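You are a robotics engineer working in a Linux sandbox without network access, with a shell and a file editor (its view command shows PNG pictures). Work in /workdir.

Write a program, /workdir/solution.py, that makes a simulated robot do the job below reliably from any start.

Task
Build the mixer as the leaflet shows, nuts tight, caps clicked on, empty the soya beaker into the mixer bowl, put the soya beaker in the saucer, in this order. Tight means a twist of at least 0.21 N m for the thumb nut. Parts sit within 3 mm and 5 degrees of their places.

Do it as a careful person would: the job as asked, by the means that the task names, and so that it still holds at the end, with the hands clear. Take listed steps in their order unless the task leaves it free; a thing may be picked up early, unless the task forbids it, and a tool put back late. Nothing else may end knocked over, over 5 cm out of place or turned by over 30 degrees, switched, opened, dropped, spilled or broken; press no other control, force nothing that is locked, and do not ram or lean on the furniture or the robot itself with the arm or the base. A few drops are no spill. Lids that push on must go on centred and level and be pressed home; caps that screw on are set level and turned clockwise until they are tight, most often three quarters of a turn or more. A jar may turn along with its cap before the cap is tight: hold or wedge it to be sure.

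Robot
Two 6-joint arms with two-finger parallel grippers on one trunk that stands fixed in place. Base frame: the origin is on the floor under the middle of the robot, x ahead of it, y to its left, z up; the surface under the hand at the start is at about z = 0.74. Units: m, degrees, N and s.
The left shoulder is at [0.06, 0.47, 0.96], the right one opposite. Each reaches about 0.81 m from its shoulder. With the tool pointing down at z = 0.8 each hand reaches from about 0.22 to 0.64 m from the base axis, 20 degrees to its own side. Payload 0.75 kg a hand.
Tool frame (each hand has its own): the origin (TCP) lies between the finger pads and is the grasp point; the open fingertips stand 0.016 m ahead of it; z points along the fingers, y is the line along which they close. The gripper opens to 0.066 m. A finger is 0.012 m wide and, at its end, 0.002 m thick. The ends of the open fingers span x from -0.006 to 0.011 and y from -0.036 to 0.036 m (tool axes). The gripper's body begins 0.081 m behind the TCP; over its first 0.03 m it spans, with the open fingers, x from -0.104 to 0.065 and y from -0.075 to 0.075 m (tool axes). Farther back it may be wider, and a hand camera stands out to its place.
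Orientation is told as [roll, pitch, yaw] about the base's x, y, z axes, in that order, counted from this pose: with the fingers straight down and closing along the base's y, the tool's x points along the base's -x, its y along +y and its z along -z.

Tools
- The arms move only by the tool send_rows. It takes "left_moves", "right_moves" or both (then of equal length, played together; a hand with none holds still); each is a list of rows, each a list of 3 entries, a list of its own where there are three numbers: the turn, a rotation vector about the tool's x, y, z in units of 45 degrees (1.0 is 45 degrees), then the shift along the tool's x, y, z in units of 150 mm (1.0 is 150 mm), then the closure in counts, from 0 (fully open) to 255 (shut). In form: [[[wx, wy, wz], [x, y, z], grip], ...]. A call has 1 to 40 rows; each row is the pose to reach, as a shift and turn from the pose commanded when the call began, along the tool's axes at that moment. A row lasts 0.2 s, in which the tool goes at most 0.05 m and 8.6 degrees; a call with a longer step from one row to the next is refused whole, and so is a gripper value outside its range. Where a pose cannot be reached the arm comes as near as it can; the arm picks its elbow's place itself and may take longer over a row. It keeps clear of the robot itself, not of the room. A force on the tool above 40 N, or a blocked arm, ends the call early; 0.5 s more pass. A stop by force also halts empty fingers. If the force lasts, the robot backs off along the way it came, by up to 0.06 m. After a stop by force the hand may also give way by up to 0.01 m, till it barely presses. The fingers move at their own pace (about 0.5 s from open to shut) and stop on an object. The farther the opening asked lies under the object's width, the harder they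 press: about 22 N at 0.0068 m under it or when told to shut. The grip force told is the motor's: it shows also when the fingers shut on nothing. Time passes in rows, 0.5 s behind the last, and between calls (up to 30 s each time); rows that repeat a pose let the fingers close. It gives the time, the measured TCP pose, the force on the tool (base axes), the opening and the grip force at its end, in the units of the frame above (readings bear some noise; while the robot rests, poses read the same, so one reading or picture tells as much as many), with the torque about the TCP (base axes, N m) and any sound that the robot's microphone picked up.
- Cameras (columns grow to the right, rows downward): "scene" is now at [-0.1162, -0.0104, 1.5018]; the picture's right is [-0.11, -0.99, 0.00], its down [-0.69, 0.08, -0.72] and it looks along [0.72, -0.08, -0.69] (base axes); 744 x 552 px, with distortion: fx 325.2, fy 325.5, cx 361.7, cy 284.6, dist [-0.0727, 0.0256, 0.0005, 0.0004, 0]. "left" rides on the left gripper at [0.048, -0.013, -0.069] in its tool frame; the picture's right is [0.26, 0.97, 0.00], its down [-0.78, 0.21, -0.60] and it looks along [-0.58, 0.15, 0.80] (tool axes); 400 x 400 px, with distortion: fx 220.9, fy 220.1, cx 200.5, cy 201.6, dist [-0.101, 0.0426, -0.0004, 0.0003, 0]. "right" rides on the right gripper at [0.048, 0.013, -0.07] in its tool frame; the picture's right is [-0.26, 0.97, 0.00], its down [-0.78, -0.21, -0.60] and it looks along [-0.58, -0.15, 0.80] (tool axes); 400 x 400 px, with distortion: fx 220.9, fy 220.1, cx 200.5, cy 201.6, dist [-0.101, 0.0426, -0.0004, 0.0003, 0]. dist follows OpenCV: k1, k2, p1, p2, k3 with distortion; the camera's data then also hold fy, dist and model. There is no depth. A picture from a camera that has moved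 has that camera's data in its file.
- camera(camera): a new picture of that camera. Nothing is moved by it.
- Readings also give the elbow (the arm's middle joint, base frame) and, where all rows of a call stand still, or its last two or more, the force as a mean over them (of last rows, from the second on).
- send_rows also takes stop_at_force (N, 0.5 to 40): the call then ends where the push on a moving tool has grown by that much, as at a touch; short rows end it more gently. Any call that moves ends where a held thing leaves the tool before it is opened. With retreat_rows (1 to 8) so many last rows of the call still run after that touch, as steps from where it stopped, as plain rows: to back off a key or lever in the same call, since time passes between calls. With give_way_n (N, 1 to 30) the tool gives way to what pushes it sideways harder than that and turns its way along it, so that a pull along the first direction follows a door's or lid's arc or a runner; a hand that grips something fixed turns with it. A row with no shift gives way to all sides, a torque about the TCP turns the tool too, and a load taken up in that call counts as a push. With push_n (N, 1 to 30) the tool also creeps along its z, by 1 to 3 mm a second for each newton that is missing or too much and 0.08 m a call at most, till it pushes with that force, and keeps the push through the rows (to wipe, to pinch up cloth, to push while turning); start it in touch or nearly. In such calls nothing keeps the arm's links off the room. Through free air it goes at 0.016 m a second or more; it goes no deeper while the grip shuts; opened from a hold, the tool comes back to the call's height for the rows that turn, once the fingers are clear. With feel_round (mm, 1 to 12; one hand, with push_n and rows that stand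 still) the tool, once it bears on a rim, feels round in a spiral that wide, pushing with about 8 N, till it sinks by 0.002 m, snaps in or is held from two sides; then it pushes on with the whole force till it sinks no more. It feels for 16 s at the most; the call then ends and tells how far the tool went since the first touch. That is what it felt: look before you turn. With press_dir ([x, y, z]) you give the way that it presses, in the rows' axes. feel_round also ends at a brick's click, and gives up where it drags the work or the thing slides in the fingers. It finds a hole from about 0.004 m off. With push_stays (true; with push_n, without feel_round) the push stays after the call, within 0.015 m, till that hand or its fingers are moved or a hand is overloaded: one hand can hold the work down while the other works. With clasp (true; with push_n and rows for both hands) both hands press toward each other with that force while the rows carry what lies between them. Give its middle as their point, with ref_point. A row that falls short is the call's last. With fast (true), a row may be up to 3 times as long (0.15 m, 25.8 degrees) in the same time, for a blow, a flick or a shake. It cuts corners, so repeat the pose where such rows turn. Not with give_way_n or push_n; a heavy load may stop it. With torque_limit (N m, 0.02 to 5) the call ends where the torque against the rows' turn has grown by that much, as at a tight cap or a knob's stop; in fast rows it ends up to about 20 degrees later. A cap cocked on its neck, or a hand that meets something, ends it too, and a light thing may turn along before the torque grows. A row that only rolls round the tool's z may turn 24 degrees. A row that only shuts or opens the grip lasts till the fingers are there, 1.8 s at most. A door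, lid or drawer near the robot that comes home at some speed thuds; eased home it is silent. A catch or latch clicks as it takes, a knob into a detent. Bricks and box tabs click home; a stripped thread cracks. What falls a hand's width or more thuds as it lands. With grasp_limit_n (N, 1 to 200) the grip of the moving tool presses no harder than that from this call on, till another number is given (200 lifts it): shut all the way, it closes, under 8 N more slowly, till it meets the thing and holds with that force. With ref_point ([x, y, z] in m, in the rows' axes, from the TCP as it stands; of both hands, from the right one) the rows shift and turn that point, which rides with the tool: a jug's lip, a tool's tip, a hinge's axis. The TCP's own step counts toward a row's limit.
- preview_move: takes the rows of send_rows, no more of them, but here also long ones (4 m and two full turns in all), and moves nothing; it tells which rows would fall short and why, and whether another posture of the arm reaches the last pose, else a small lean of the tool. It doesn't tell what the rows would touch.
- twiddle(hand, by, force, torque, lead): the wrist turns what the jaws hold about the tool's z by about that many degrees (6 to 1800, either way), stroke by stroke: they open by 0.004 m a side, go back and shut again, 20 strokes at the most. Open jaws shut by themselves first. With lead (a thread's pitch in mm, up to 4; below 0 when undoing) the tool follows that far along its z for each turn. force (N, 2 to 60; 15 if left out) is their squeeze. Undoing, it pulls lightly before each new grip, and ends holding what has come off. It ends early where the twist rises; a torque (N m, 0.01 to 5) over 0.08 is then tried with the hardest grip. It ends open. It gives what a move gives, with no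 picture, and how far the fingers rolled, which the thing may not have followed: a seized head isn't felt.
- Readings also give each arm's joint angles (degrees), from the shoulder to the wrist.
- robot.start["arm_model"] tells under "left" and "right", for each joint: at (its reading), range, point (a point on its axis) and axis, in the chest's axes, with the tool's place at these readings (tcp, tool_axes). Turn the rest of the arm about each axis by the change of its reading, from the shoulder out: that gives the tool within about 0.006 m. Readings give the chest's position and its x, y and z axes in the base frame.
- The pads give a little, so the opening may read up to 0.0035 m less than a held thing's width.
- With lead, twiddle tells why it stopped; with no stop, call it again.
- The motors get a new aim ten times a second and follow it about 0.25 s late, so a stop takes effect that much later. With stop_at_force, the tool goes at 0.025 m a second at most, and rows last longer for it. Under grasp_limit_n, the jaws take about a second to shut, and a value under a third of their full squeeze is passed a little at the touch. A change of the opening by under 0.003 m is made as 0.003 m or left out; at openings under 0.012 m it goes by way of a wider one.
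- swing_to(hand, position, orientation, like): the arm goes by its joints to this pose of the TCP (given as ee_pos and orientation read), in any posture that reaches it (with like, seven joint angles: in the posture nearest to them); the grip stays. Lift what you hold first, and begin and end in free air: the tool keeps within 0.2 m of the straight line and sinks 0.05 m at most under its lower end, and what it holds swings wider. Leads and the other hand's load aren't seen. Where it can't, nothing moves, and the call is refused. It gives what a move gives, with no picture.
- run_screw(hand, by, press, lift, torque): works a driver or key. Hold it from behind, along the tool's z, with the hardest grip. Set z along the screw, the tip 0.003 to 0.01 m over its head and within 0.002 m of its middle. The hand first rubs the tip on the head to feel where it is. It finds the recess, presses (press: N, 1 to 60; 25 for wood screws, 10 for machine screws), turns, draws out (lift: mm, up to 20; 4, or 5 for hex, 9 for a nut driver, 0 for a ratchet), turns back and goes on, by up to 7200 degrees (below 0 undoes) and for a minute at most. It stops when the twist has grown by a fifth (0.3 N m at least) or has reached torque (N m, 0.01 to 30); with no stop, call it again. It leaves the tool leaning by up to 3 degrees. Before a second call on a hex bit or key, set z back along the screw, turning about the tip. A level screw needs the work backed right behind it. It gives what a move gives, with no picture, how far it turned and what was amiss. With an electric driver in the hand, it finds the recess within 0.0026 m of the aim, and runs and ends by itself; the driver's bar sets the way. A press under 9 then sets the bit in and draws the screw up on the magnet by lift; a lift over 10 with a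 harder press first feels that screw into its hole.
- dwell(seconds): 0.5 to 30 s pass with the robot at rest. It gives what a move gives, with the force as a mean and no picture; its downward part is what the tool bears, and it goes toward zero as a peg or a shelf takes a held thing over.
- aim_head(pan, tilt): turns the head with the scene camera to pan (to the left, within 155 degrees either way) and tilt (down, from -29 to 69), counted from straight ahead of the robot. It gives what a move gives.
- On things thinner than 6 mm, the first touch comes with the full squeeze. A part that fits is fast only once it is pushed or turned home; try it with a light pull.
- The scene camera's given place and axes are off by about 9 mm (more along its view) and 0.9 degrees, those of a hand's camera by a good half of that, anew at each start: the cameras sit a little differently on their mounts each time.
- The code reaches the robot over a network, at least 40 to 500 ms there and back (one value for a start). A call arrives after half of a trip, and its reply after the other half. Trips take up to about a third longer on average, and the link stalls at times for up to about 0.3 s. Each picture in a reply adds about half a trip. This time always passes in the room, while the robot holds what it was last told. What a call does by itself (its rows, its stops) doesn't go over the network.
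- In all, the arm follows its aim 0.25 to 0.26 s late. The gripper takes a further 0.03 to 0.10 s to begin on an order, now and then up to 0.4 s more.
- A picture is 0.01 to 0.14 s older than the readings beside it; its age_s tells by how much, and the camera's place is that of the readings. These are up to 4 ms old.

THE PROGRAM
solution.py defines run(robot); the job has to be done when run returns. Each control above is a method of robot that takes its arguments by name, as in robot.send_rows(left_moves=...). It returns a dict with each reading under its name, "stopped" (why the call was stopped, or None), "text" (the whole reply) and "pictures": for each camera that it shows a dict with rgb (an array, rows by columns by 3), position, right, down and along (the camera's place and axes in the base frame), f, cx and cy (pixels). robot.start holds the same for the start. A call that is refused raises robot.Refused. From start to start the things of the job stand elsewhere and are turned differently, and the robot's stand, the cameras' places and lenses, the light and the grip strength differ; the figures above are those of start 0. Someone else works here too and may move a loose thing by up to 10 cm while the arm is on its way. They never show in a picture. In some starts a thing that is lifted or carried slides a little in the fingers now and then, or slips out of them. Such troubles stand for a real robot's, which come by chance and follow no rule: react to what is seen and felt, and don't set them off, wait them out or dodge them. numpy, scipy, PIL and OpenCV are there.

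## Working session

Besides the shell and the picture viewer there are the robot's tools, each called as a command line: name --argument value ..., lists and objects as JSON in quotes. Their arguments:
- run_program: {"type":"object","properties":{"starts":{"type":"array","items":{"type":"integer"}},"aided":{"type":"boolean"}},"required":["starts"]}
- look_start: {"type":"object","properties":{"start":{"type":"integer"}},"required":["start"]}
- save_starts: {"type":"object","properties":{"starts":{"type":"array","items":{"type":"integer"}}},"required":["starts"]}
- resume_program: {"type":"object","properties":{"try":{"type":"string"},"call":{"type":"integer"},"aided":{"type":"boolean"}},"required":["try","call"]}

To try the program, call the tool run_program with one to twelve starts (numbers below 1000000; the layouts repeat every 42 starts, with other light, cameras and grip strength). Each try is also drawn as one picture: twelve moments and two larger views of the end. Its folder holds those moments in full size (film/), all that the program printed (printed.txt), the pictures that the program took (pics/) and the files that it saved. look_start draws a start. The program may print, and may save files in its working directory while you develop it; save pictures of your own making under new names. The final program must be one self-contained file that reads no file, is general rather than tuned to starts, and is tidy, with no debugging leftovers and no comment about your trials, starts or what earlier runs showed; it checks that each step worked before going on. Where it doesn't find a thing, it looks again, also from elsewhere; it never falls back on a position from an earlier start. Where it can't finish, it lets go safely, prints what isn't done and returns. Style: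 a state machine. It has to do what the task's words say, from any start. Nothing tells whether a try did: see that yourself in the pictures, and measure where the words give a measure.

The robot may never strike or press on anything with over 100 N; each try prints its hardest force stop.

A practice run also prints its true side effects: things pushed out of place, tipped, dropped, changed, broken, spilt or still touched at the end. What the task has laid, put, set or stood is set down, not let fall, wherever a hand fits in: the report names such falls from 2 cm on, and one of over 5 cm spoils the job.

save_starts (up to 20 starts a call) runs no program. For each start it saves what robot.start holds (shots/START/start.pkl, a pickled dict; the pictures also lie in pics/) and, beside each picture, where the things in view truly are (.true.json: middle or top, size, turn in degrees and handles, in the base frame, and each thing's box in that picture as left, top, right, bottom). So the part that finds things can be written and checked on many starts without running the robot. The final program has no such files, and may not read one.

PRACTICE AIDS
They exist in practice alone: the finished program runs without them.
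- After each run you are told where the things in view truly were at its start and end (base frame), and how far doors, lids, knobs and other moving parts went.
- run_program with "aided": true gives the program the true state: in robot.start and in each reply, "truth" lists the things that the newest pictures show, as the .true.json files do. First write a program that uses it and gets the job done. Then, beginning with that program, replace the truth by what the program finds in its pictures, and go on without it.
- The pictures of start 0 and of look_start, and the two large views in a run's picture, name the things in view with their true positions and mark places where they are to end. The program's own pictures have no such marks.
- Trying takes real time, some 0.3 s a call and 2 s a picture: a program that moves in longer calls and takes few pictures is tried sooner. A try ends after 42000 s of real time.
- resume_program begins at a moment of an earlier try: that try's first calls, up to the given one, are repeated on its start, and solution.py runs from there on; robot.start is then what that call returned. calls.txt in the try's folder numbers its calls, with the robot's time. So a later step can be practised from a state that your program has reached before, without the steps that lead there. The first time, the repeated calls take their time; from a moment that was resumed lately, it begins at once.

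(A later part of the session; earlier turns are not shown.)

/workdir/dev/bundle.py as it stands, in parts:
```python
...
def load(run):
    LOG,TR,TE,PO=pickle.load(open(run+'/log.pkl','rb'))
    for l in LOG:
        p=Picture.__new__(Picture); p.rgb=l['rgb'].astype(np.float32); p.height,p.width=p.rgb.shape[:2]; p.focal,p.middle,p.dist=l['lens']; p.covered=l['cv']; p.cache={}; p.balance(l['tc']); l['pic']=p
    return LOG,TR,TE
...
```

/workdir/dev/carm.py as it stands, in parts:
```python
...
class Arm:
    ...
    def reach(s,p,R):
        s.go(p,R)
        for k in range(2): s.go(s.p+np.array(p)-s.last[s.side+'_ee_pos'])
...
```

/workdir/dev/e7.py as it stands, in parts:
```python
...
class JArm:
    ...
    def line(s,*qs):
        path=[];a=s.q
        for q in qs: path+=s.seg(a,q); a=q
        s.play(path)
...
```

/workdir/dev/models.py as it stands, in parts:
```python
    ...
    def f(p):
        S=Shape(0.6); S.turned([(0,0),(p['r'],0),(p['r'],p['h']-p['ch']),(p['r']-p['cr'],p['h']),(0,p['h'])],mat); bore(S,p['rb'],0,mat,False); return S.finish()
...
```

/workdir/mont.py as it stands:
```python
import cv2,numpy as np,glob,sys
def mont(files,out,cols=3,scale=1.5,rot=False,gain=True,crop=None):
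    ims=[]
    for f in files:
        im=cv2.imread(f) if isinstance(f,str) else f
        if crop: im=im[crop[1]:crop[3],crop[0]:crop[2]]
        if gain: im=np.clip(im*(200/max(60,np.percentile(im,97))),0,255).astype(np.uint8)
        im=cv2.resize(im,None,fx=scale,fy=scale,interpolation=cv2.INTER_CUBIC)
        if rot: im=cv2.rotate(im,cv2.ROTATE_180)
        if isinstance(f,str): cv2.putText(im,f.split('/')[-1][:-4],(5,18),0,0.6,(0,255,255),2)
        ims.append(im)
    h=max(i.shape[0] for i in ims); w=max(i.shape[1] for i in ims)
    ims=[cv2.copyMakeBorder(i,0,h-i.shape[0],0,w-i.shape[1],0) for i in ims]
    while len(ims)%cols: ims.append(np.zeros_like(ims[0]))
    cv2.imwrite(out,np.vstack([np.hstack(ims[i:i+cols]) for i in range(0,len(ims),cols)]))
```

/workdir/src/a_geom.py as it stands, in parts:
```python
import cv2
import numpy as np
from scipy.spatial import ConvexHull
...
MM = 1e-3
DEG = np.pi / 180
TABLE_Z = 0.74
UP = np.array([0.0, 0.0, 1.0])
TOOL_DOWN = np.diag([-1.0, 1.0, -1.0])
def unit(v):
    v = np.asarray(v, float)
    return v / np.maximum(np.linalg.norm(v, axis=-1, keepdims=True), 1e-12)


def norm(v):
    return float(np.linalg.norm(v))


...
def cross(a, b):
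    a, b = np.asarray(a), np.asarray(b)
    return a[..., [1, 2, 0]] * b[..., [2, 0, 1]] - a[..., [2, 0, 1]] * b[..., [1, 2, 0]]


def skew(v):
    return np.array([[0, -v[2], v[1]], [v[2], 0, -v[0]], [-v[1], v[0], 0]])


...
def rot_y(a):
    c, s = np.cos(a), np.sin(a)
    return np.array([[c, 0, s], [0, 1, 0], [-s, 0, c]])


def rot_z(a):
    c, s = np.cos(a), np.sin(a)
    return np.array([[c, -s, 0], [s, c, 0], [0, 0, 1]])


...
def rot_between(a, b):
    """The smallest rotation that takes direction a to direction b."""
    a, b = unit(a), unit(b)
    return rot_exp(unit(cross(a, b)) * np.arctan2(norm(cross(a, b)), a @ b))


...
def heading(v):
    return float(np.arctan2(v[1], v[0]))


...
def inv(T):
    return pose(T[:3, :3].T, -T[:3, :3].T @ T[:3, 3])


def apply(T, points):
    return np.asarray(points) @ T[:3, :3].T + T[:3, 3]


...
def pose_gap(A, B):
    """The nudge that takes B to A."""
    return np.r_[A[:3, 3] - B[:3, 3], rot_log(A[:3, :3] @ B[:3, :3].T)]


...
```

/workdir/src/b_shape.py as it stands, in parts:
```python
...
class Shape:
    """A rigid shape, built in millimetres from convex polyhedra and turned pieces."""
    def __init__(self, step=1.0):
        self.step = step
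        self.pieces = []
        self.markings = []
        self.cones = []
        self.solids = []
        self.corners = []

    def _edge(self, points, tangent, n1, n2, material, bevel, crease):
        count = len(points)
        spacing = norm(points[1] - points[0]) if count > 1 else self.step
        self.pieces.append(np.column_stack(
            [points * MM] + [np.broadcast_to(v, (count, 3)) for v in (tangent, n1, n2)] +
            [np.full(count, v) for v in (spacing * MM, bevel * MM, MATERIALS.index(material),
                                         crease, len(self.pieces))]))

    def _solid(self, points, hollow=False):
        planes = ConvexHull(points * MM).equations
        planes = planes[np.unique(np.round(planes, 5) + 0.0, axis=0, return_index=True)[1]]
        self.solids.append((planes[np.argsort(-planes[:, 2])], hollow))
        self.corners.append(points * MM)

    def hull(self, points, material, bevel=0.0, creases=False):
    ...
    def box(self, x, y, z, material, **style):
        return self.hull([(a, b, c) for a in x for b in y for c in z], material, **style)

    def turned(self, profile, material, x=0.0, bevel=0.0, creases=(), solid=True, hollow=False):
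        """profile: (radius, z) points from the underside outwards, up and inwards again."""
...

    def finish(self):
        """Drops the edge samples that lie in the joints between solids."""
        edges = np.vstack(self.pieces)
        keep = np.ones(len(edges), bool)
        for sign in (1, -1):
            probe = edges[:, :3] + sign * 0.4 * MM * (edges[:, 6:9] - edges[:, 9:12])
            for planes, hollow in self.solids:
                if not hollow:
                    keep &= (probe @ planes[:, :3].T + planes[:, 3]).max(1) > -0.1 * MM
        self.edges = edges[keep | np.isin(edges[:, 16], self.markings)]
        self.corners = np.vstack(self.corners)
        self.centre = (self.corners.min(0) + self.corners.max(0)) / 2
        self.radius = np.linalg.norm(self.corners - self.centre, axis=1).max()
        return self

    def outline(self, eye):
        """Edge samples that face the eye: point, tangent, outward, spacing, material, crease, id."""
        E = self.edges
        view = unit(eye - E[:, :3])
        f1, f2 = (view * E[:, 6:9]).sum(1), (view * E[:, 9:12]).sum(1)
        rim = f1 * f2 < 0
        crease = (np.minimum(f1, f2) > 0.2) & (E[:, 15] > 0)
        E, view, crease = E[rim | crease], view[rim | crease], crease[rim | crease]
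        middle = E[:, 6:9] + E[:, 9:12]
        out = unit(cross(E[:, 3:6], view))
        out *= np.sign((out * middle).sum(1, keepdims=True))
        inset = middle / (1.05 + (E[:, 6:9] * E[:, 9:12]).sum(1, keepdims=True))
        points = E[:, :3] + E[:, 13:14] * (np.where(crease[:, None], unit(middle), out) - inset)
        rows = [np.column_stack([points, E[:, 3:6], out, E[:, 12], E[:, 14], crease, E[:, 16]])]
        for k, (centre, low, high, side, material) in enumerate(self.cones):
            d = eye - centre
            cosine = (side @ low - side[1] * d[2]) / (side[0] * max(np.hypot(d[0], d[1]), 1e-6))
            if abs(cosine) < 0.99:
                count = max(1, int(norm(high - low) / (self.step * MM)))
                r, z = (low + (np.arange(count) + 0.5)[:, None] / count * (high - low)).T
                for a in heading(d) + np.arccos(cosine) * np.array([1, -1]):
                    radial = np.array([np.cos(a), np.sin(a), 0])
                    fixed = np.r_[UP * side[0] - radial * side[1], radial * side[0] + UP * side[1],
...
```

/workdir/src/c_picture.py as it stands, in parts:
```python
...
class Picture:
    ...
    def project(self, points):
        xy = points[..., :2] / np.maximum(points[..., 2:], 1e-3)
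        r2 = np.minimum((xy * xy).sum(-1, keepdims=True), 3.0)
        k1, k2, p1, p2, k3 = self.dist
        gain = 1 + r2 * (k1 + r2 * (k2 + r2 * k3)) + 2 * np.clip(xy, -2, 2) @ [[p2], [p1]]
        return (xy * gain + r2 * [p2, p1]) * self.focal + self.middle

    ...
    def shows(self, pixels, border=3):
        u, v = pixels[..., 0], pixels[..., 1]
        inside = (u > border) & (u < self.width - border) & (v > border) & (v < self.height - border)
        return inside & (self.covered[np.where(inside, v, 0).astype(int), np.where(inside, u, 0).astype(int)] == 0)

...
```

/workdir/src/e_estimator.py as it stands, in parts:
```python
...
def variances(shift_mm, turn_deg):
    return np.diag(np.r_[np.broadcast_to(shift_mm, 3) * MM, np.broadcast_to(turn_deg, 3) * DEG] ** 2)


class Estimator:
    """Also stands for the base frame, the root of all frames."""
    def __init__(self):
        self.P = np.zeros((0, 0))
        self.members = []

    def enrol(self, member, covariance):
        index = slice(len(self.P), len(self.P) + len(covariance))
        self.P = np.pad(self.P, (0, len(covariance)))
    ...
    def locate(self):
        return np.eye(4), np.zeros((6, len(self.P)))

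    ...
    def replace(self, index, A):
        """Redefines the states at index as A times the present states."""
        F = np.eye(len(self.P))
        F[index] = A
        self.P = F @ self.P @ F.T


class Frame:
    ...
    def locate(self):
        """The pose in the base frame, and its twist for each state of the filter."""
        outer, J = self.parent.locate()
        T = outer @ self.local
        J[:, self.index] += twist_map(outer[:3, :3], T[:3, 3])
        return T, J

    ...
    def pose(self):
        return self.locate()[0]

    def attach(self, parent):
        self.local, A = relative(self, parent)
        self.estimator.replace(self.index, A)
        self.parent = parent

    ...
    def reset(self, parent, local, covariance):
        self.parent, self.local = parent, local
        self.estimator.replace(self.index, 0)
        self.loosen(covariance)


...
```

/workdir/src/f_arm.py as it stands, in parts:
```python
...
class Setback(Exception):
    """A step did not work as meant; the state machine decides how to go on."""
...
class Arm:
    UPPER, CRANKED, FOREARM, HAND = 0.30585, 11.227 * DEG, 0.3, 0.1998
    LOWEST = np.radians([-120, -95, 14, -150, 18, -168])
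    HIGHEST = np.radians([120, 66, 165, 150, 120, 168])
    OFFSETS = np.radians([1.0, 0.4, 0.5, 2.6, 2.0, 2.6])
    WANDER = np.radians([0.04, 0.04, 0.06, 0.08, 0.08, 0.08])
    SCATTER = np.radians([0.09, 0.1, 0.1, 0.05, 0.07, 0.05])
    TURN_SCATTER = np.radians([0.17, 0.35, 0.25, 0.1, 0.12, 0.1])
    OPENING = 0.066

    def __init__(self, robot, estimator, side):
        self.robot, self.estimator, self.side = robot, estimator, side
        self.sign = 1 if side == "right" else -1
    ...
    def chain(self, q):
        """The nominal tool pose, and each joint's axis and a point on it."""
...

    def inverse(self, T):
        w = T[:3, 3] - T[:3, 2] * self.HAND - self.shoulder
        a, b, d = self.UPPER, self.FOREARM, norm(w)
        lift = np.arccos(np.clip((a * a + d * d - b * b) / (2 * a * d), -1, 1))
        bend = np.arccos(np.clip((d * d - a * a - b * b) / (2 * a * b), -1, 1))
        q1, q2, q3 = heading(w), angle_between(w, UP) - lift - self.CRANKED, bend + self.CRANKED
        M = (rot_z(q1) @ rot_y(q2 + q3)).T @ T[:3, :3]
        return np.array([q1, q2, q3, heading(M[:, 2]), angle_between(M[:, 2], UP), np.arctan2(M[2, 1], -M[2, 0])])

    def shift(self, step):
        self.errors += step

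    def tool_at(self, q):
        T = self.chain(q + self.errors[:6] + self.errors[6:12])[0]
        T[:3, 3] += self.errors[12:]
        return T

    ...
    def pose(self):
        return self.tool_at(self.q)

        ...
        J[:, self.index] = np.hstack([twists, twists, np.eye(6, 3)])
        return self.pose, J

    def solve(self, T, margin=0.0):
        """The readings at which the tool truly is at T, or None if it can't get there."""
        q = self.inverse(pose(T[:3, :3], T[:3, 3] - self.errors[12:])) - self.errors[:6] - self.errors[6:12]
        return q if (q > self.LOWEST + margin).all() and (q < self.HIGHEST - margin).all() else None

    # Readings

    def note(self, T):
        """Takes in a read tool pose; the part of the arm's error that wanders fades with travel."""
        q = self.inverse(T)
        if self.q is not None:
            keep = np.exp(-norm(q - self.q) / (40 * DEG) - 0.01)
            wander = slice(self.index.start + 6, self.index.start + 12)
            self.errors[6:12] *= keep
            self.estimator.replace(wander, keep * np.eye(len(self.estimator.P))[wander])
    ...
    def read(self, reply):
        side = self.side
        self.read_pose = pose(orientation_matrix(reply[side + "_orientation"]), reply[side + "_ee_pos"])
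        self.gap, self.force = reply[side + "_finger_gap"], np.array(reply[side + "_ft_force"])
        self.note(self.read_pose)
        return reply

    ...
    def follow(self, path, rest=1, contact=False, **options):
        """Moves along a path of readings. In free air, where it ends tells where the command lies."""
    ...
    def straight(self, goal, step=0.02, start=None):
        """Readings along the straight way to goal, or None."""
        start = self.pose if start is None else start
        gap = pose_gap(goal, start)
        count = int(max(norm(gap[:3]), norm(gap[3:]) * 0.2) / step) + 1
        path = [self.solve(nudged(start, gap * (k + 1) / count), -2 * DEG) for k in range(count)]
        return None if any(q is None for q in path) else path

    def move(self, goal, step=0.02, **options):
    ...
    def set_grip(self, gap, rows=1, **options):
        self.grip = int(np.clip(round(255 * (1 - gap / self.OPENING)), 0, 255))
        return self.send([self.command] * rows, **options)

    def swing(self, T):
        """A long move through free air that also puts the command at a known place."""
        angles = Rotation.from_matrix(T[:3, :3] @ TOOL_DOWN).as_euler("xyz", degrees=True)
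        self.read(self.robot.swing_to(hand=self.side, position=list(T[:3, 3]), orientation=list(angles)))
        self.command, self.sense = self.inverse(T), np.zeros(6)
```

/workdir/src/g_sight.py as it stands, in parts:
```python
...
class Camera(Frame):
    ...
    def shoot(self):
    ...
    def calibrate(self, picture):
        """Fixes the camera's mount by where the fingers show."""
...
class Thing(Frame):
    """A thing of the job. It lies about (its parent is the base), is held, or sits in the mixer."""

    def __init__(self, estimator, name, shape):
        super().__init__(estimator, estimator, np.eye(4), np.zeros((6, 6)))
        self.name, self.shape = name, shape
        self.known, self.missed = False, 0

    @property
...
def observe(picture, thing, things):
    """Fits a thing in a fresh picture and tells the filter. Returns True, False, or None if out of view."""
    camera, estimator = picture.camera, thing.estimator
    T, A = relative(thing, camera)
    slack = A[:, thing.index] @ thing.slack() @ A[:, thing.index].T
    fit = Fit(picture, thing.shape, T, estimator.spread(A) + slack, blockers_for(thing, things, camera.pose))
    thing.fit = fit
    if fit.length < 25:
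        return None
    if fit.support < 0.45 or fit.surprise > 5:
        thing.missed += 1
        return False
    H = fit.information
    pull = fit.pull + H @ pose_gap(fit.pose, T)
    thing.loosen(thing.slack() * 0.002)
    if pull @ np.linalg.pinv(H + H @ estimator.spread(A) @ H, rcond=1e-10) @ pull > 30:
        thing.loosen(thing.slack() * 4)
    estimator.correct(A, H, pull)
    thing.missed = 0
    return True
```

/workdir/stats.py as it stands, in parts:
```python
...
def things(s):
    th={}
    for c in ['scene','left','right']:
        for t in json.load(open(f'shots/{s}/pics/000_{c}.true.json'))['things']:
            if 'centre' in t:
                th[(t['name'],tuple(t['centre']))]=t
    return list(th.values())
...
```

```bash
cd /workdir
python - <<'E'
s=open('src/b_shape.py').read()
s=s.replace('''        self.solids = []
        self.corners = []
''','''        self.solids = []
        self.corners = []
        self.faces = []
''')
s=s.replace('''        planes = ConvexHull(points * MM).equations
        planes = planes[np.unique(np.round(planes, 5) + 0.0, axis=0, return_index=True)[1]]
''','''        hull = ConvexHull(points * MM)
        self.faces += list(hull.points[hull.simplices[(hull.equations[:, 2] < 0.99) | (not hollow)]])
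        planes = hull.equations[np.unique(np.round(hull.equations, 5) + 0.0, axis=0, return_index=True)[1]]
''')
s=s.replace('''    def finish(self):''','''    def disc(self, radius, low, high, material, chamfer=(0, 0), **style):
        """An upright cylinder; chamfer is how much narrower its top is, and from how far down."""
        top = [(radius, high - chamfer[1]), (radius - chamfer[0], high)] if chamfer[0] else [(radius, high)]
        return self.turned([(0, low), (radius, low)] + top + [(0, high)], material, **style)

    def hole(self, radius, z, material, facing=1, x=0.0):
        """Marks the mouth of a round hole in a face that looks up (1) or down (-1)."""
        profile = [(radius + 3, z), (radius, z), (radius, z - 3 * facing)][::facing]
        return self.turned(profile, material, x=x, creases=(1,), solid=False)

    def square_hole(self, half, z, material):
        along = np.linspace(-0.8, 0.8, 10) * half
        for R in map(rot_z, np.arange(4) * np.pi / 2):
            points = np.column_stack([0 * along + half, along, 0 * along + z]) @ R.T
            self._edge(points, R[:, 1], UP, -R[:, 0], material, 0, True)
            self.markings.append(len(self.pieces) - 1)
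        return self

    def finish(self):''')
s=s.replace('''        self.radius = np.linalg.norm(self.corners - self.centre, axis=1).max()
        return self
''','''        self.radius = np.linalg.norm(self.corners - self.centre, axis=1).max()
        self.planes = np.vstack([planes for planes, _ in self.solids])
        self.first_planes = np.cumsum([0] + [len(planes) for planes, _ in self.solids[:-1]])
        return self

    @functools.cached_property
    def cloud(self):
        """Points all over the surface."""
        spacing = np.clip(self.radius / 18, 2.5 * MM, 12 * MM)
        points = []
        for a, b, c in self.faces:
            count = int(max(norm(a - b), norm(b - c), norm(c - a)) / spacing * 1.5) + 1
            u, v = np.mgrid[0:count + 1, 0:count + 1].reshape(2, -1, 1) / count
            points.append((a + u * (b - a) + v * (c - a))[(u + v)[:, 0] < 1.001])
        points = np.vstack([self.corners] + points)
        return points[np.unique(np.round(points / spacing / [1, 1, 0.7]), axis=0, return_index=True)[1]]

    def distance(self, points, most):
        """A lower bound of how near the points (in its own frame) come, up to most."""
        near = ((points > self.corners.min(0) - most) & (points < self.corners.max(0) + most)).all(1)
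        if not near.any():
            return most
        beyond = points[near] @ self.planes[:, :3].T + self.planes[:, 3]
        return min(most, np.maximum.reduceat(beyond, self.first_planes, axis=1).min())
''')
open('src/b_shape.py','w').write(s)
s=open('src/a_geom.py').read()
s=s.replace("import cv2\n","import functools\nimport itertools\nfrom collections import namedtuple\n\nimport cv2\n")
open('src/a_geom.py','w').write(s)
s=open('src/e_estimator.py').read()
s=s.replace('''        self.members = []

''','''        self.members = []
        self.pose = np.eye(4)

''',1).replace("        return self.locate()[0]","        return self.parent.pose @ self.local")
open('src/e_estimator.py','w').write(s)
E
cat > src/d_parts.py <<'E'
# ---------------------------------------------------------------------------
# The shapes of the hand and of the things of the job (millimetres)
# ---------------------------------------------------------------------------

POST_X, POST_TOP, PLATE_TOP, CRANK_PIN_X = 125, 137, 12, 70
QUARTERS = [rot_z(k * np.pi / 2) for k in range(4)]


def add_fingers(shape, gap_mm):
    """Both fingers in the tool frame; only the edges near the tips are exact."""
    tip = [(9.0, 0, 16), (-0.9, 0, 16), (9.0, 1.7, 16), (-0.9, 1.7, 16)]
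    waist = [(16.8, 4.9, -30), (-17.2, 4.5, -30), (18.1, 22.1, -30), (-13, 22.1, -30)]
    knuckle = [(x, y, z) for x, z in ((17.5, -34), (23, -39), (25, -47), (23, -56), (16, -66), (-8, -40))
               for y in (0.1 * (16 - z), 42)]
    root = [(x, y, z) for x, z in ((16, -28), (-16.5, -28), (-28, -56), (-28, -85), (16, -85))
            for y in (0.1 * (16 - z), 21)]
    for side in (1, -1):
        for points, material in ((tip + waist, "black"), (knuckle, None), (root, None)):
            shape.hull([(x, side * (y + gap_mm / 2), z) for x, y, z in points], material)
    return shape


def finger_shape(gap):
    return add_fingers(Shape(0.5), gap / MM).finish()


@functools.cache
def hand_shape(gap_mm):
    """The fingers, and with some margin the camera, the gripper's body and the wrist."""
    shape = add_fingers(Shape(8.0), gap_mm)
    shape.box((30, 72), (-40, 40), (-110, -60), None)
    shape.box((-108, 70), (-80, 80), (-135, -76), None)
    shape.box((-55, 55), (-55, 55), (-240, -130), None)
    return shape.finish()


def stand_shape():
    shape = Shape(1.5).box((-145, 145), (-75, 75), (2.2, 12.5), "green", bevel=2.0)
    ring = [(62.7, 11.5), (62.7, 17.5), (58, 17.5), (53.5, 12.5), (0, 12.5)]
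    shape.turned(ring, "green", creases=(1, 2, 3), solid=False)
    for x in (-POST_X, POST_X):
        shape.disc(3.9, PLATE_TOP, POST_TOP, "steel", chamfer=(1, 2), x=x)
    return shape.finish()


def bowl_shape():
    shape = Shape(1.5).turned([(0, 0), (54.5, 0), (88, 72.5), (0, 72.5)], "steel", creases=(2,), hollow=True)
    shape.turned([(63, 13), (58.5, 3), (0, 3)], "steel", creases=(1,), solid=False)
    return shape.turned([(3.5, 3), (3.5, 11), (2.5, 14), (0, 14)], "steel", solid=False).finish()


def paddle_shape():
    shape = Shape(0.8).disc(11, 0, 30.5, "white", chamfer=(1, 1))
    blade = np.array([(x, y, z) for y in (-1.45, 1.45) for x, z in ((5, 1), (49, 1), (57, 23.7), (5, 23.7))])
    for R in QUARTERS:
        shape.hull(blade @ R.T, "white")
    shape.disc(6, 30, 106, "steel", chamfer=(1, 1))
    shape.box((-4.1, 4.1), (-4.1, 4.1), (105.5, 122), "steel", creases=True)
    return shape.disc(3.3, 121.5, 133, "steel", chamfer=(1, 2)).finish()


def sleeve_shape():
    return Shape(1.0).disc(9.8, 0, 95, "black").hole(4.4, 95, "black").hole(4.4, 0, "black", -1).finish()


def bridge_shape():
    shape = Shape(1.0).box((-POST_X, POST_X), (-14, 14), (0, 10), "green")
    shape.disc(20.9, 0, 10, "green").hole(10.6, 10, "green")
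    for x in (-POST_X, POST_X):
        shape.disc(14, 0, 10, "green", x=x).hole(4.5, 10, "green", x=x)
    return shape.finish()


def bush_shape():
    shape = Shape(0.7).disc(9.9, 0, 10.5, "white", bevel=1.0).disc(15, 10, 20, "white", bevel=0.7, creases=(2,))
    return shape.hole(6.4, 20, "white").hole(6.4, 0, "white", -1).finish()


def nut_shape():
    shape = Shape(0.7).disc(13.7, 0, 14, "brass", bevel=1.5)
    return shape.hole(4.1, 14, "brass").hole(4.1, 0, "brass", -1).finish()


def crank_shape():
    shape = Shape(0.8).box((-12, 12), (-12, 12), (0, 12), "steel", creases=True, bevel=0.3)
    shape.box((11, 79), (-7.8, 7.8), (0, 11.7), "steel", creases=True, bevel=1.0)
    shape.disc(3.7, 11.5, 34, "steel", chamfer=(1, 2.5), x=CRANK_PIN_X)
    return shape.square_hole(4.5, 12, "steel").finish()


def cap_shape(radius, height, material):
    return Shape(0.6).disc(radius, 0, height, material, chamfer=(2, 2)).hole(3.4, 0, material, -1).finish()


def beaker_shape():
    return Shape(1.0).turned([(0, 0), (23.7, 0), (27.9, 85), (0, 85)], "orange", creases=(2,), hollow=True).finish()


def saucer_shape():
    a = np.linspace(0, np.pi / 2, 5)
    corner = np.vstack([np.column_stack([23.4 + r * np.cos(a), 23.4 + r * np.sin(a), z + 0 * a])
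                        for r, z in ((21.3, 0), (24, 11.5))])
    return Shape(1.0).hull(np.vstack([corner @ R.T for R in QUARTERS]), "blue").finish()


def board_shape():
    return Shape(1.5).box((-105, 105), (-55, 55), (0.5, 8), "wood").finish()


def leaflet_shape():
    wedge = [(x, y, z) for x, z in ((-90, 0), (100, 0), (45, 266)) for y in (-200, 200)]
    return Shape(3.0).hull(wedge, "white").finish()


# ---------------------------------------------------------------------------
# What is known of each kind of thing
# ---------------------------------------------------------------------------

# A place to pinch: its point on the thing, the width there, how far ahead of the TCP it
# is to lie, the headings of the closing line on the thing, and the leans of the tool.
Pinch = namedtuple("Pinch", "point width depth headings leans")
ALL_ROUND = range(0, 360, 15)
ANY_LEAN = (0, -15, 15, -30, 30, -45, 45)


class Kind:
    """period: the turn about its z after which it looks the same (0 if it is round)."""

    def __init__(self, shape, material, period, pinches=(), topples=False):
        self.shape, self.material, self.period, self.pinches = shape, material, period * DEG, pinches
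        self.rests = [np.eye(3)] + [rot_y(np.pi / 2), rot_y(np.pi)] * topples


def round_pinches(width, depth, *heights):
    return [Pinch((0, 0, z), width, depth, ALL_ROUND, ANY_LEAN) for z in heights]


KINDS = {
    "stand": Kind(stand_shape(), "green", 180),
    "board": Kind(board_shape(), "wood", 180),
    "leaflet": Kind(leaflet_shape(), "white", 360),
    "saucer": Kind(saucer_shape(), "blue", 90),
    "bowl": Kind(bowl_shape(), "steel", 0),
    "beaker": Kind(beaker_shape(), "orange", 0, [Pinch((0, 0, 68), 54.5, 4, ALL_ROUND, ANY_LEAN)]),
    "bridge": Kind(bridge_shape(), "green", 180, [
        Pinch((0, 0, 5), 42, 13, (90, 270, 75, 105, 255, 285, 62, 118, 242, 298), (0, -12, 12, -24, 24))]),
    "sleeve": Kind(sleeve_shape(), "black", 0, round_pinches(19.6, 2, 78, 62), topples=True),
    "paddle": Kind(paddle_shape(), "white", 90, round_pinches(12, 2, 96)),
    "crank": Kind(crank_shape(), "steel", 360, [Pinch((0, 0, 7), 24, 12, (90, 270), ANY_LEAN),
                                                Pinch((24, 0, 7), 15.6, 12, (90, 270), ANY_LEAN)]),
    "bush": Kind(bush_shape(), "white", 0, round_pinches(30, 12, 15.5), topples=True),
    "nut": Kind(nut_shape(), "brass", 0, round_pinches(27.5, 12, 7, 9), topples=True),
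    "crank cap": Kind(cap_shape(10.6, 38, "red"), "red", 0, round_pinches(21.2, 10, 24), topples=True),
    "shaft cap": Kind(cap_shape(9, 16, "black"), "black", 0, round_pinches(18, 11, 9), topples=True),
}
E
python - <<'E'
exec(open('dev/lib.py').read())
for k,v in KINDS.items():
    t=time.time(); c=v.shape.cloud; print(k,len(c),len(v.shape.planes),round(time.time()-t,3))
t=time.time(); h=hand_shape(30); print(time.time()-t,len(h.planes))
E
```

```text
stand 1218 74 0.058
board 1218 6 0.02
leaflet 3412 5 0.025
saucer 2211 22 0.043
bowl 2525 18 0.022
beaker 3345 18 0.049
bridge 482 60 0.018
sleeve 1690 18 0.051
paddle 798 132 0.034
crank 1022 46 0.019
bush 663 36 0.011
nut 498 18 0.006
crank cap 794 34 0.013
shaft cap 295 34 0.006
0.004955768585205078 66
```

```bash
cd /workdir && python - <<'E'
s=open('src/d_parts.py').read()
s=s[:s.index("# A place to pinch")]+'''# A place to pinch: the point and the closing line on the thing, the width there, how far
# ahead of the TCP the point is to lie, and the leans of the tool about the closing line.
Pinch = namedtuple("Pinch", "point closing width depth leans")
ALL_ROUND = range(0, 360, 15)
ANY_LEAN = (0, -15, 15, -30, 30, -45, 45)


def pinches(point, width, depth, headings=ALL_ROUND, leans=ANY_LEAN):
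    return [Pinch(np.array(point) * MM, rot_z(h * DEG)[:, 0], width * MM, depth * MM, leans) for h in headings]


def rim_pinches():
    """One finger inside the bowl's slanting wall and one outside."""
    return [Pinch(R @ [80 * MM, 0, 57 * MM], R @ unit([72.5, 0, -33.5]) * side, 2 * MM, 6 * MM, (0, -20, 20))
            for R in (rot_z(h * DEG) for h in ALL_ROUND) for side in (1, -1)]


class Kind:
    """period: the turn about its z after which it looks the same (0 if it is round)."""

    def __init__(self, shape, material, period, pinches=(), topples=False):
        self.shape, self.material, self.period, self.pinches = shape, material, period * DEG, pinches
        self.rests = [np.eye(3)] + [rot_y(np.pi / 2), rot_y(np.pi)] * topples

    def alike(self, T):
        """The poses in which it looks the same as at T."""
        return [T @ pose(rot_z(a)) for a in np.arange(0, 2 * np.pi - 0.01, self.period or 15 * DEG)]


KINDS = {
    "stand": Kind(stand_shape(), "green", 180),
    "board": Kind(board_shape(), "wood", 180),
    "leaflet": Kind(leaflet_shape(), "white", 360),
    "saucer": Kind(saucer_shape(), "blue", 90),
    "bowl": Kind(bowl_shape(), "steel", 0, rim_pinches()),
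    "beaker": Kind(beaker_shape(), "orange", 0, pinches((0, 0, 68), 54.5, 4)),
    "bridge": Kind(bridge_shape(), "green", 180,
                   pinches((0, 0, 5), 42, 13, (90, 270, 75, 105, 255, 285, 62, 118, 242, 298), (0, -12, 12, -24, 24))),
    "sleeve": Kind(sleeve_shape(), "black", 0, pinches((0, 0, 78), 19.6, 2) + pinches((0, 0, 62), 19.6, 2), True),
    "paddle": Kind(paddle_shape(), "white", 90, pinches((0, 0, 96), 12, 2)),
    "crank": Kind(crank_shape(), "steel", 360,
                  pinches((0, 0, 7), 24, 12, (90, 270)) + pinches((24, 0, 7), 15.6, 12, (90, 270))),
    "bush": Kind(bush_shape(), "white", 0, pinches((0, 0, 15.5), 30, 12), True),
    "nut": Kind(nut_shape(), "brass", 0, pinches((0, 0, 7), 27.5, 12) + pinches((0, 0, 9), 27.5, 12, leans=ANY_LEAN[3:]), True),
    "crank cap": Kind(cap_shape(10.6, 38, "red"), "red", 0, pinches((0, 0, 24), 21.2, 10), True),
    "shaft cap": Kind(cap_shape(9, 16, "black"), "black", 0, pinches((0, 0, 9), 18, 11), True),
}
'''
open('src/d_parts.py','w').write(s)

s=open('src/f_arm.py').read()
old=s[s.index("    def inverse(self, T):"):s.index("    def shift(self, step):")]
new='''    def inverse(self, T):
        """The nominal joint angles for a tool pose, or for an array of them."""
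        w = T[..., :3, 3] - T[..., :3, 2] * self.HAND - self.shoulder
        a, b, d = self.UPPER, self.FOREARM, np.linalg.norm(w, axis=-1)
        lift = np.arccos(np.clip((a * a + d * d - b * b) / (2 * a * d), -1, 1))
        bend = np.arccos(np.clip((d * d - a * a - b * b) / (2 * a * b), -1, 1))
        q1, q2 = np.arctan2(w[..., 1], w[..., 0]), np.arccos(w[..., 2] / d) - lift - self.CRANKED
        q3 = bend + self.CRANKED
        c1, s1, c, s = (f(angle)[..., None] for angle in (q1, q2 + q3) for f in (np.cos, np.sin))
        outward, y = c1 * T[..., 0, :3] + s1 * T[..., 1, :3], c1 * T[..., 1, :3] - s1 * T[..., 0, :3]
        x, z = c * outward - s * T[..., 2, :3], s * outward + c * T[..., 2, :3]
        return np.stack([q1, q2, q3, np.arctan2(y[..., 2], x[..., 2]), np.arccos(np.clip(z[..., 2], -1, 1)),
                         np.arctan2(z[..., 1], -z[..., 0])], -1)

'''
s=s.replace(old,new)
old=s[s.index("    def solve(self, T, margin=0.0):"):s.index("    # Readings\n")]
new='''    def readings_for(self, T):
        return self.inverse(T - pose(np.eye(3), self.errors[12:]) + np.eye(4)) - self.errors[:6] - self.errors[6:12]

    def solve(self, T, margin=0.0):
        """The readings at which the tool truly is at T, or None if it can't get there."""
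        q = self.readings_for(T)
        return q if (q > self.LOWEST + margin).all() and (q < self.HIGHEST - margin).all() else None

    def strain(self, T):
        """How awkward tool poses are for the arm; infinite where they are out of reach."""
        q = self.readings_for(T)
        beyond = np.maximum(0, np.maximum(self.EASY[0] - q, q - self.EASY[1])) / self.EASY[2]
        within = ((q > self.LOWEST + 4 * DEG) & (q < self.HIGHEST - 4 * DEG)).all(-1)
        return np.where(within, (beyond ** 2).sum(-1), np.inf)

'''
s=s.replace(old,new)
s=s.replace('''    OFFSETS =''','''    EASY = np.radians([[-90, -60, 50, -60, 45, -110], [90, 50, 140, 60, 110, 110], [30, 20, 20, 60, 20, 50]])
    OFFSETS =''')
s=s.replace('''        return None if any(q is None for q in path) else path
''','''        if any(q is None for q in path):
            return None
        return path if np.abs(np.diff([self.readings_for(start)] + path, axis=0)).max() < 30 * DEG else None
''')
open('src/f_arm.py','w').write(s)

s=open('src/g_sight.py').read()
s=s.replace('''    def __init__(self, estimator, name, shape):
        super().__init__(estimator, estimator, np.eye(4), np.zeros((6, 6)))
        self.name, self.shape = name, shape
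        self.known, self.missed = False, 0
''','''    def __init__(self, estimator, name):
        super().__init__(estimator, estimator, np.eye(4), np.zeros((6, 6)))
        self.name, self.known, self.missed = name, False, 0

    @property
    def kind(self):
        return KINDS[self.name]

    @property
    def shape(self):
        return self.kind.shape
''')
s=s.replace("    thing.fit = fit\n","")
open('src/g_sight.py','w').write(s)
E
cat > src/h_world.py <<'E'
# ---------------------------------------------------------------------------
# The table and what stands on it
# ---------------------------------------------------------------------------

class Obstacles:
    FAR = 0.03

    def __init__(self, things):
        self.clouds = [(thing.middle, thing.shape.radius, apply(thing.pose, thing.shape.cloud)) for thing in things]

    def clearance(self, shape, T):
        """How near a shape at T comes to the table or to any of the things."""
        centre, back = apply(T, shape.centre), inv(T)
        least = min(self.FAR, apply(T, shape.corners)[:, 2].min() - TABLE_Z)
        for middle, radius, cloud in self.clouds:
            if norm(middle - centre) < radius + shape.radius + least:
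                least = shape.distance(apply(back, cloud), least)
        return least


class World:
    def __init__(self):
        self.estimator = Estimator()
        self.things = [Thing(self.estimator, name) for name in [*KINDS, "sleeve", "nut"]]

    def all(self, name):
        return [thing for thing in self.things if thing.name == name]

    def __getitem__(self, name):
        return self.all(name)[0]

    def obstacles(self, *but):
        return Obstacles([thing for thing in self.things if thing.known and not thing.held and thing not in but])

    def floor_at(self, point):
        """The height on which a thing would rest there."""
        for name in ("board", "stand"):
            base = self[name]
            if base.known and (np.abs(apply(inv(base.pose), point)[:2]) < base.shape.corners.max(0)[:2]).all():
                return TABLE_Z + {"board": 8, "stand": PLATE_TOP}[name] * MM
        return TABLE_Z


def resting_pose(shape, R, xy, floor):
    """The pose in which a shape, turned by R, rests on the floor with its middle over xy."""
    return pose(R, np.r_[xy - (R @ shape.centre)[:2], floor - (shape.corners @ R[2]).min()])
E
cat > src/i_hand.py <<'E'
# ---------------------------------------------------------------------------
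# The hands: looking, travelling, taking hold and letting go
# ---------------------------------------------------------------------------

PAD_X = 1.5 * MM


def backed(T, distance):
    return T @ pose(p=(0, 0, -distance))


def grasps(kind, T):
    """The ways to pinch a thing that lies at T: the tool's pose in its frame, the pinch and the lean."""
    upright = T[:3, :3]
    if not kind.period and abs(T[2, 2]) < 0.99:
        upright = upright @ rot_z(heading(T[2, :2]))
    for pinch in kind.pinches:
        y = upright @ pinch.closing
        if abs(y[2] - pinch.closing[2]) < 0.12:
            down = unit(y * y[2] - UP)
            for lean in pinch.leans:
                z = down * np.cos(lean * DEG) + cross(y, down) * np.sin(lean * DEG)
                R = np.column_stack([cross(y, z), y, z])
                yield inv(T) @ pose(R, T[:3, 3] + upright @ pinch.point - R @ [PAD_X, 0, pinch.depth]), pinch, lean


class Hand(Arm):
    def __init__(self, robot, world, side):
        super().__init__(robot, world.estimator, side)
        self.world = world
        self.home = pose(TOOL_DOWN, [0.33, -0.42 * self.sign, 1.08])

    def wake(self):
        """Moves out of the scene camera's view, and finds out how the hand's camera is mounted."""
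        self.swing(self.home)
        self.read(self.robot.dwell(seconds=1))
        self.camera = Camera(self.robot, self.estimator, self.side, self)
        for gap in (0.066, 0.03, 0.066):
            self.set_grip(gap, 2)
            self.camera.calibrate(self.camera.shoot())

    # Looking

    def look(self, *wanted, others=3):
        """Takes a picture and fits the wanted things in it, and the largest others. True if all wanted showed."""
        picture = self.camera.shoot()
        back, sizes = inv(self.camera.pose), {}
        for thing in self.world.things:
            if thing.known and thing not in wanted and not thing.held:
                points = apply(back @ thing.pose, thing.shape.edges[::12, :3])
                shown = (points[:, 2] > 0.03) & picture.shows(picture.project(points))
                sizes[thing] = shown.mean() * np.sqrt(thing.shape.radius) / norm(apply(back, thing.middle)) ** 2
        largest = [thing for thing in sorted(sizes, key=sizes.get, reverse=True)[:others] if sizes[thing] > 0.3]
        seen = {thing: observe(picture, thing, self.world.things) for thing in [*largest, *wanted]}
        self.picture = picture
        return all(seen[thing] for thing in wanted)

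    def view_cost(self, T):
        """Grows as the camera sees the fingertips more from the side than from above."""
        sight = T[..., 2, :3] @ unit([-0.048, 0, 0.08])
        return (np.maximum(0, np.arccos(np.clip(-sight, -1, 1)) - 35 * DEG) / (25 * DEG)) ** 2

    # Travelling

    def clearance(self, obstacles, T, gap=None, load=True):
        least = obstacles.clearance(hand_shape(round((self.gap if gap is None else gap) / MM)), T)
        if self.held and load:
            least = min(least, obstacles.clearance(self.held.shape, T @ self.held.local))
        return least

    def keeps_clear(self, obstacles, path, margin):
        return all(self.clearance(obstacles, self.tool_at(q)) > margin for q in path)

    def way_up(self, obstacles, T, height):
        """Readings from T up to a height with room to spare; drawn in toward the shoulder if need be."""
        start = self.readings_for(T)
        margin = min(5 * MM, self.clearance(obstacles, T) - MM)
        inward = unit((self.shoulder - T[:3, 3]) * [1, 1, 0])
        for pull in (0, 0.02, 0.05, 0.09, 0.15):
            top = pose(T[:3, :3], T[:3, 3] + UP * max(0, height - T[2, 3]) + inward * pull)
            path = self.straight(top, start=T)
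            if path and self.clearance(obstacles, top) > 0.022 and self.keeps_clear(obstacles, path, margin):
                return [start] + path
        return None

    def way_across(self, a, b):
        """By the joints; straight when the hand carries a vessel that has to stay level."""
        if self.held and self.held.name in ("bowl", "beaker"):
            return self.straight(self.tool_at(b), start=self.tool_at(a))
        count = int(np.abs((b - a) * [0.6, 0.6, 0.5, 0.25, 0.25, 0.15]).max() / 0.02) + 1
        return [a + (b - a) * (k + 1) / count for k in range(count)]

    def route(self, goal, start=None):
        """Legs of readings that lead clear of everything to goal, or None."""
        start = self.pose if start is None else start
        obstacles = self.world.obstacles()
        gap = pose_gap(goal, start)
        if norm(gap[:3]) + 0.15 * norm(gap[3:]) < 0.09:
            path = self.straight(goal, 0.012, start)
            margin = min(8 * MM, self.clearance(obstacles, start) - MM, self.clearance(obstacles, goal) - MM)
            if path and self.keeps_clear(obstacles, path, margin):
                return [path]
        for height in np.arange(min(start[2, 3], goal[2, 3]), 1.16, 0.025):
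            up = self.way_up(obstacles, start, height)
            down = up and self.way_up(obstacles, goal, height)
            across = down and self.way_across(up[-1], down[-1])
            if across and self.keeps_clear(obstacles, across, 0.02):
                return [up[1:], across, down[-2::-1]]
        return None

    def travel(self, goal):
        legs = self.route(goal) if self.solve(goal) is not None else None
        if legs is None:
            raise Setback("no clear way for the %s hand" % self.side)
        stride = 1 if self.held and self.held.name == "beaker" else 2
        self.follow([q for leg in legs for q in leg[stride - 1:-1:stride] + leg[-1:] * 2])
        self.check()

    def check(self):
        """Raises a setback if the last move was cut short or the load is gone."""
        if self.held and self.gap < self.held_gap - max(3 * MM, 0.2 * self.held_gap):
            thing, self.held = self.held, None
            thing.attach(self.estimator)
            thing.known = False
            raise Setback("the %s slipped out of the fingers" % thing.name)
        if self.stopped:
            raise Setback("the %s arm was stopped: %s" % (self.side, self.stopped))

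    # Taking hold and letting go

    def access(self, thing, T, pinch):
        """The opening, the way back and the least clearance with which the tool can come in to T, or None."""
        around, everything = self.world.obstacles(thing), self.world.obstacles()
        for extra in (20 * MM, 13 * MM, 8 * MM):
            opening = min(self.OPENING, pinch.width + extra)
            least = self.clearance(around, T, opening, False)
            if least < 0.8 * MM:
                continue
            for distance in (0.02, 0.04, 0.06, 0.08, 0.1):
                above = backed(T, distance)
                if self.solve(above) is None or self.clearance(around, above, opening, False) < 3 * MM:
                    break
                if distance > 0.03 and self.clearance(everything, above, opening, False) > min(12 * MM, extra / 2):
                    return opening, distance, least
        return None

    def take(self, thing, grasp, pinch):
        """Closes the fingers on the thing, and tells the filter where that leaves it in the hand."""
        self.set_grip(0, 2)
        if abs(self.gap - pinch.width) > 4.5 * MM:
            raise Setback("the fingers did not close on the %s as meant" % thing.name)
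        local = inv(self.pose) @ thing.pose
        R = inv(grasp)[:3, :3]
        if not thing.kind.period and not pinch.closing[2]:
            R = rot_between(R[:, 2], local[:3, 2] * [1, 0, 1]) @ R
        point = apply(grasp, [PAD_X, 0, pinch.depth])
        held = pose(R, apply(local, point) * [1, 0, 1] - R @ point)
        A = np.eye(6)
        A[:3, 3:] = skew(R @ point)
        thing.reset(self, held, A @ variances([1.5, 0.5, 1.5], [1.5, 2.5, 1.5]) @ A.T)
        self.held, self.held_gap = thing, self.gap

    def release(self, opening):
        thing, self.held = self.held, None
        if thing:
            thing.attach(self.estimator)
        self.set_grip(opening, 2)
E
python - <<'E'
exec(open('dev/lib.py').read())
class R: start=pickle.load(open('shots/1/start.pkl','rb'))
W=World(); h=Hand(R,W,'right')
q=np.radians([20,10,80,-40,50,100]); T=h.chain(q)[0]; print(h.inverse(T)/DEG,h.inverse(np.array([T,T]))/DEG,h.strain(np.array([T,T])))
t=time.time(); [h.solve(T) for _ in range(1000)]; print(time.time()-t)
print(R.start['arm_model']['right'])
E
```

```text
[ 20.  10.  80. -40.  50. 100.] [[ 20.  10.  80. -40.  50. 100.]
 [ 20.  10.  80. -40.  50. 100.]] [0. 0.]
0.06675338745117188
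{'at': [59.62, 8.32, 0.0, 71.0, 0.0, 101.37, 59.51], 'range': [[-175.0, 175.0], [-104.0, 70.0], [0.0, 0.0], [2.0, 178.0], [-175.0, 175.0], [-105.0, 126.0], [-175.0, 175.0]], 'point': [[0.06, -0.47, -0.048], [0.06, -0.47, 0.0], [0.06, -0.47, 0.0], [0.1118, -0.3817, 0.2882], [0.2112, -0.2121, 0.3253], [0.2609, -0.1274, 0.3438], [0.2602, -0.1285, 0.2391]], 'axis': [[0.0, 0.0, 1.0], [-0.8627, 0.5057, 0.0], [0.0, 0.0, 0.0], [-0.8627, 0.5057, 0.0], [0.497, 0.8478, 0.1853], [-0.8627, 0.5057, 0.0], [-0.0061, -0.0104, -0.9999]], 'slides': [False, False, False, False, False, False, False], 'tcp': [0.2597, -0.1294, 0.1441], 'tool_axes': [[-1.0, -0.0012, 0.0053], [-0.0012, 0.9999, -0.0104], [-0.0053, -0.0104, -0.9999]]}
```

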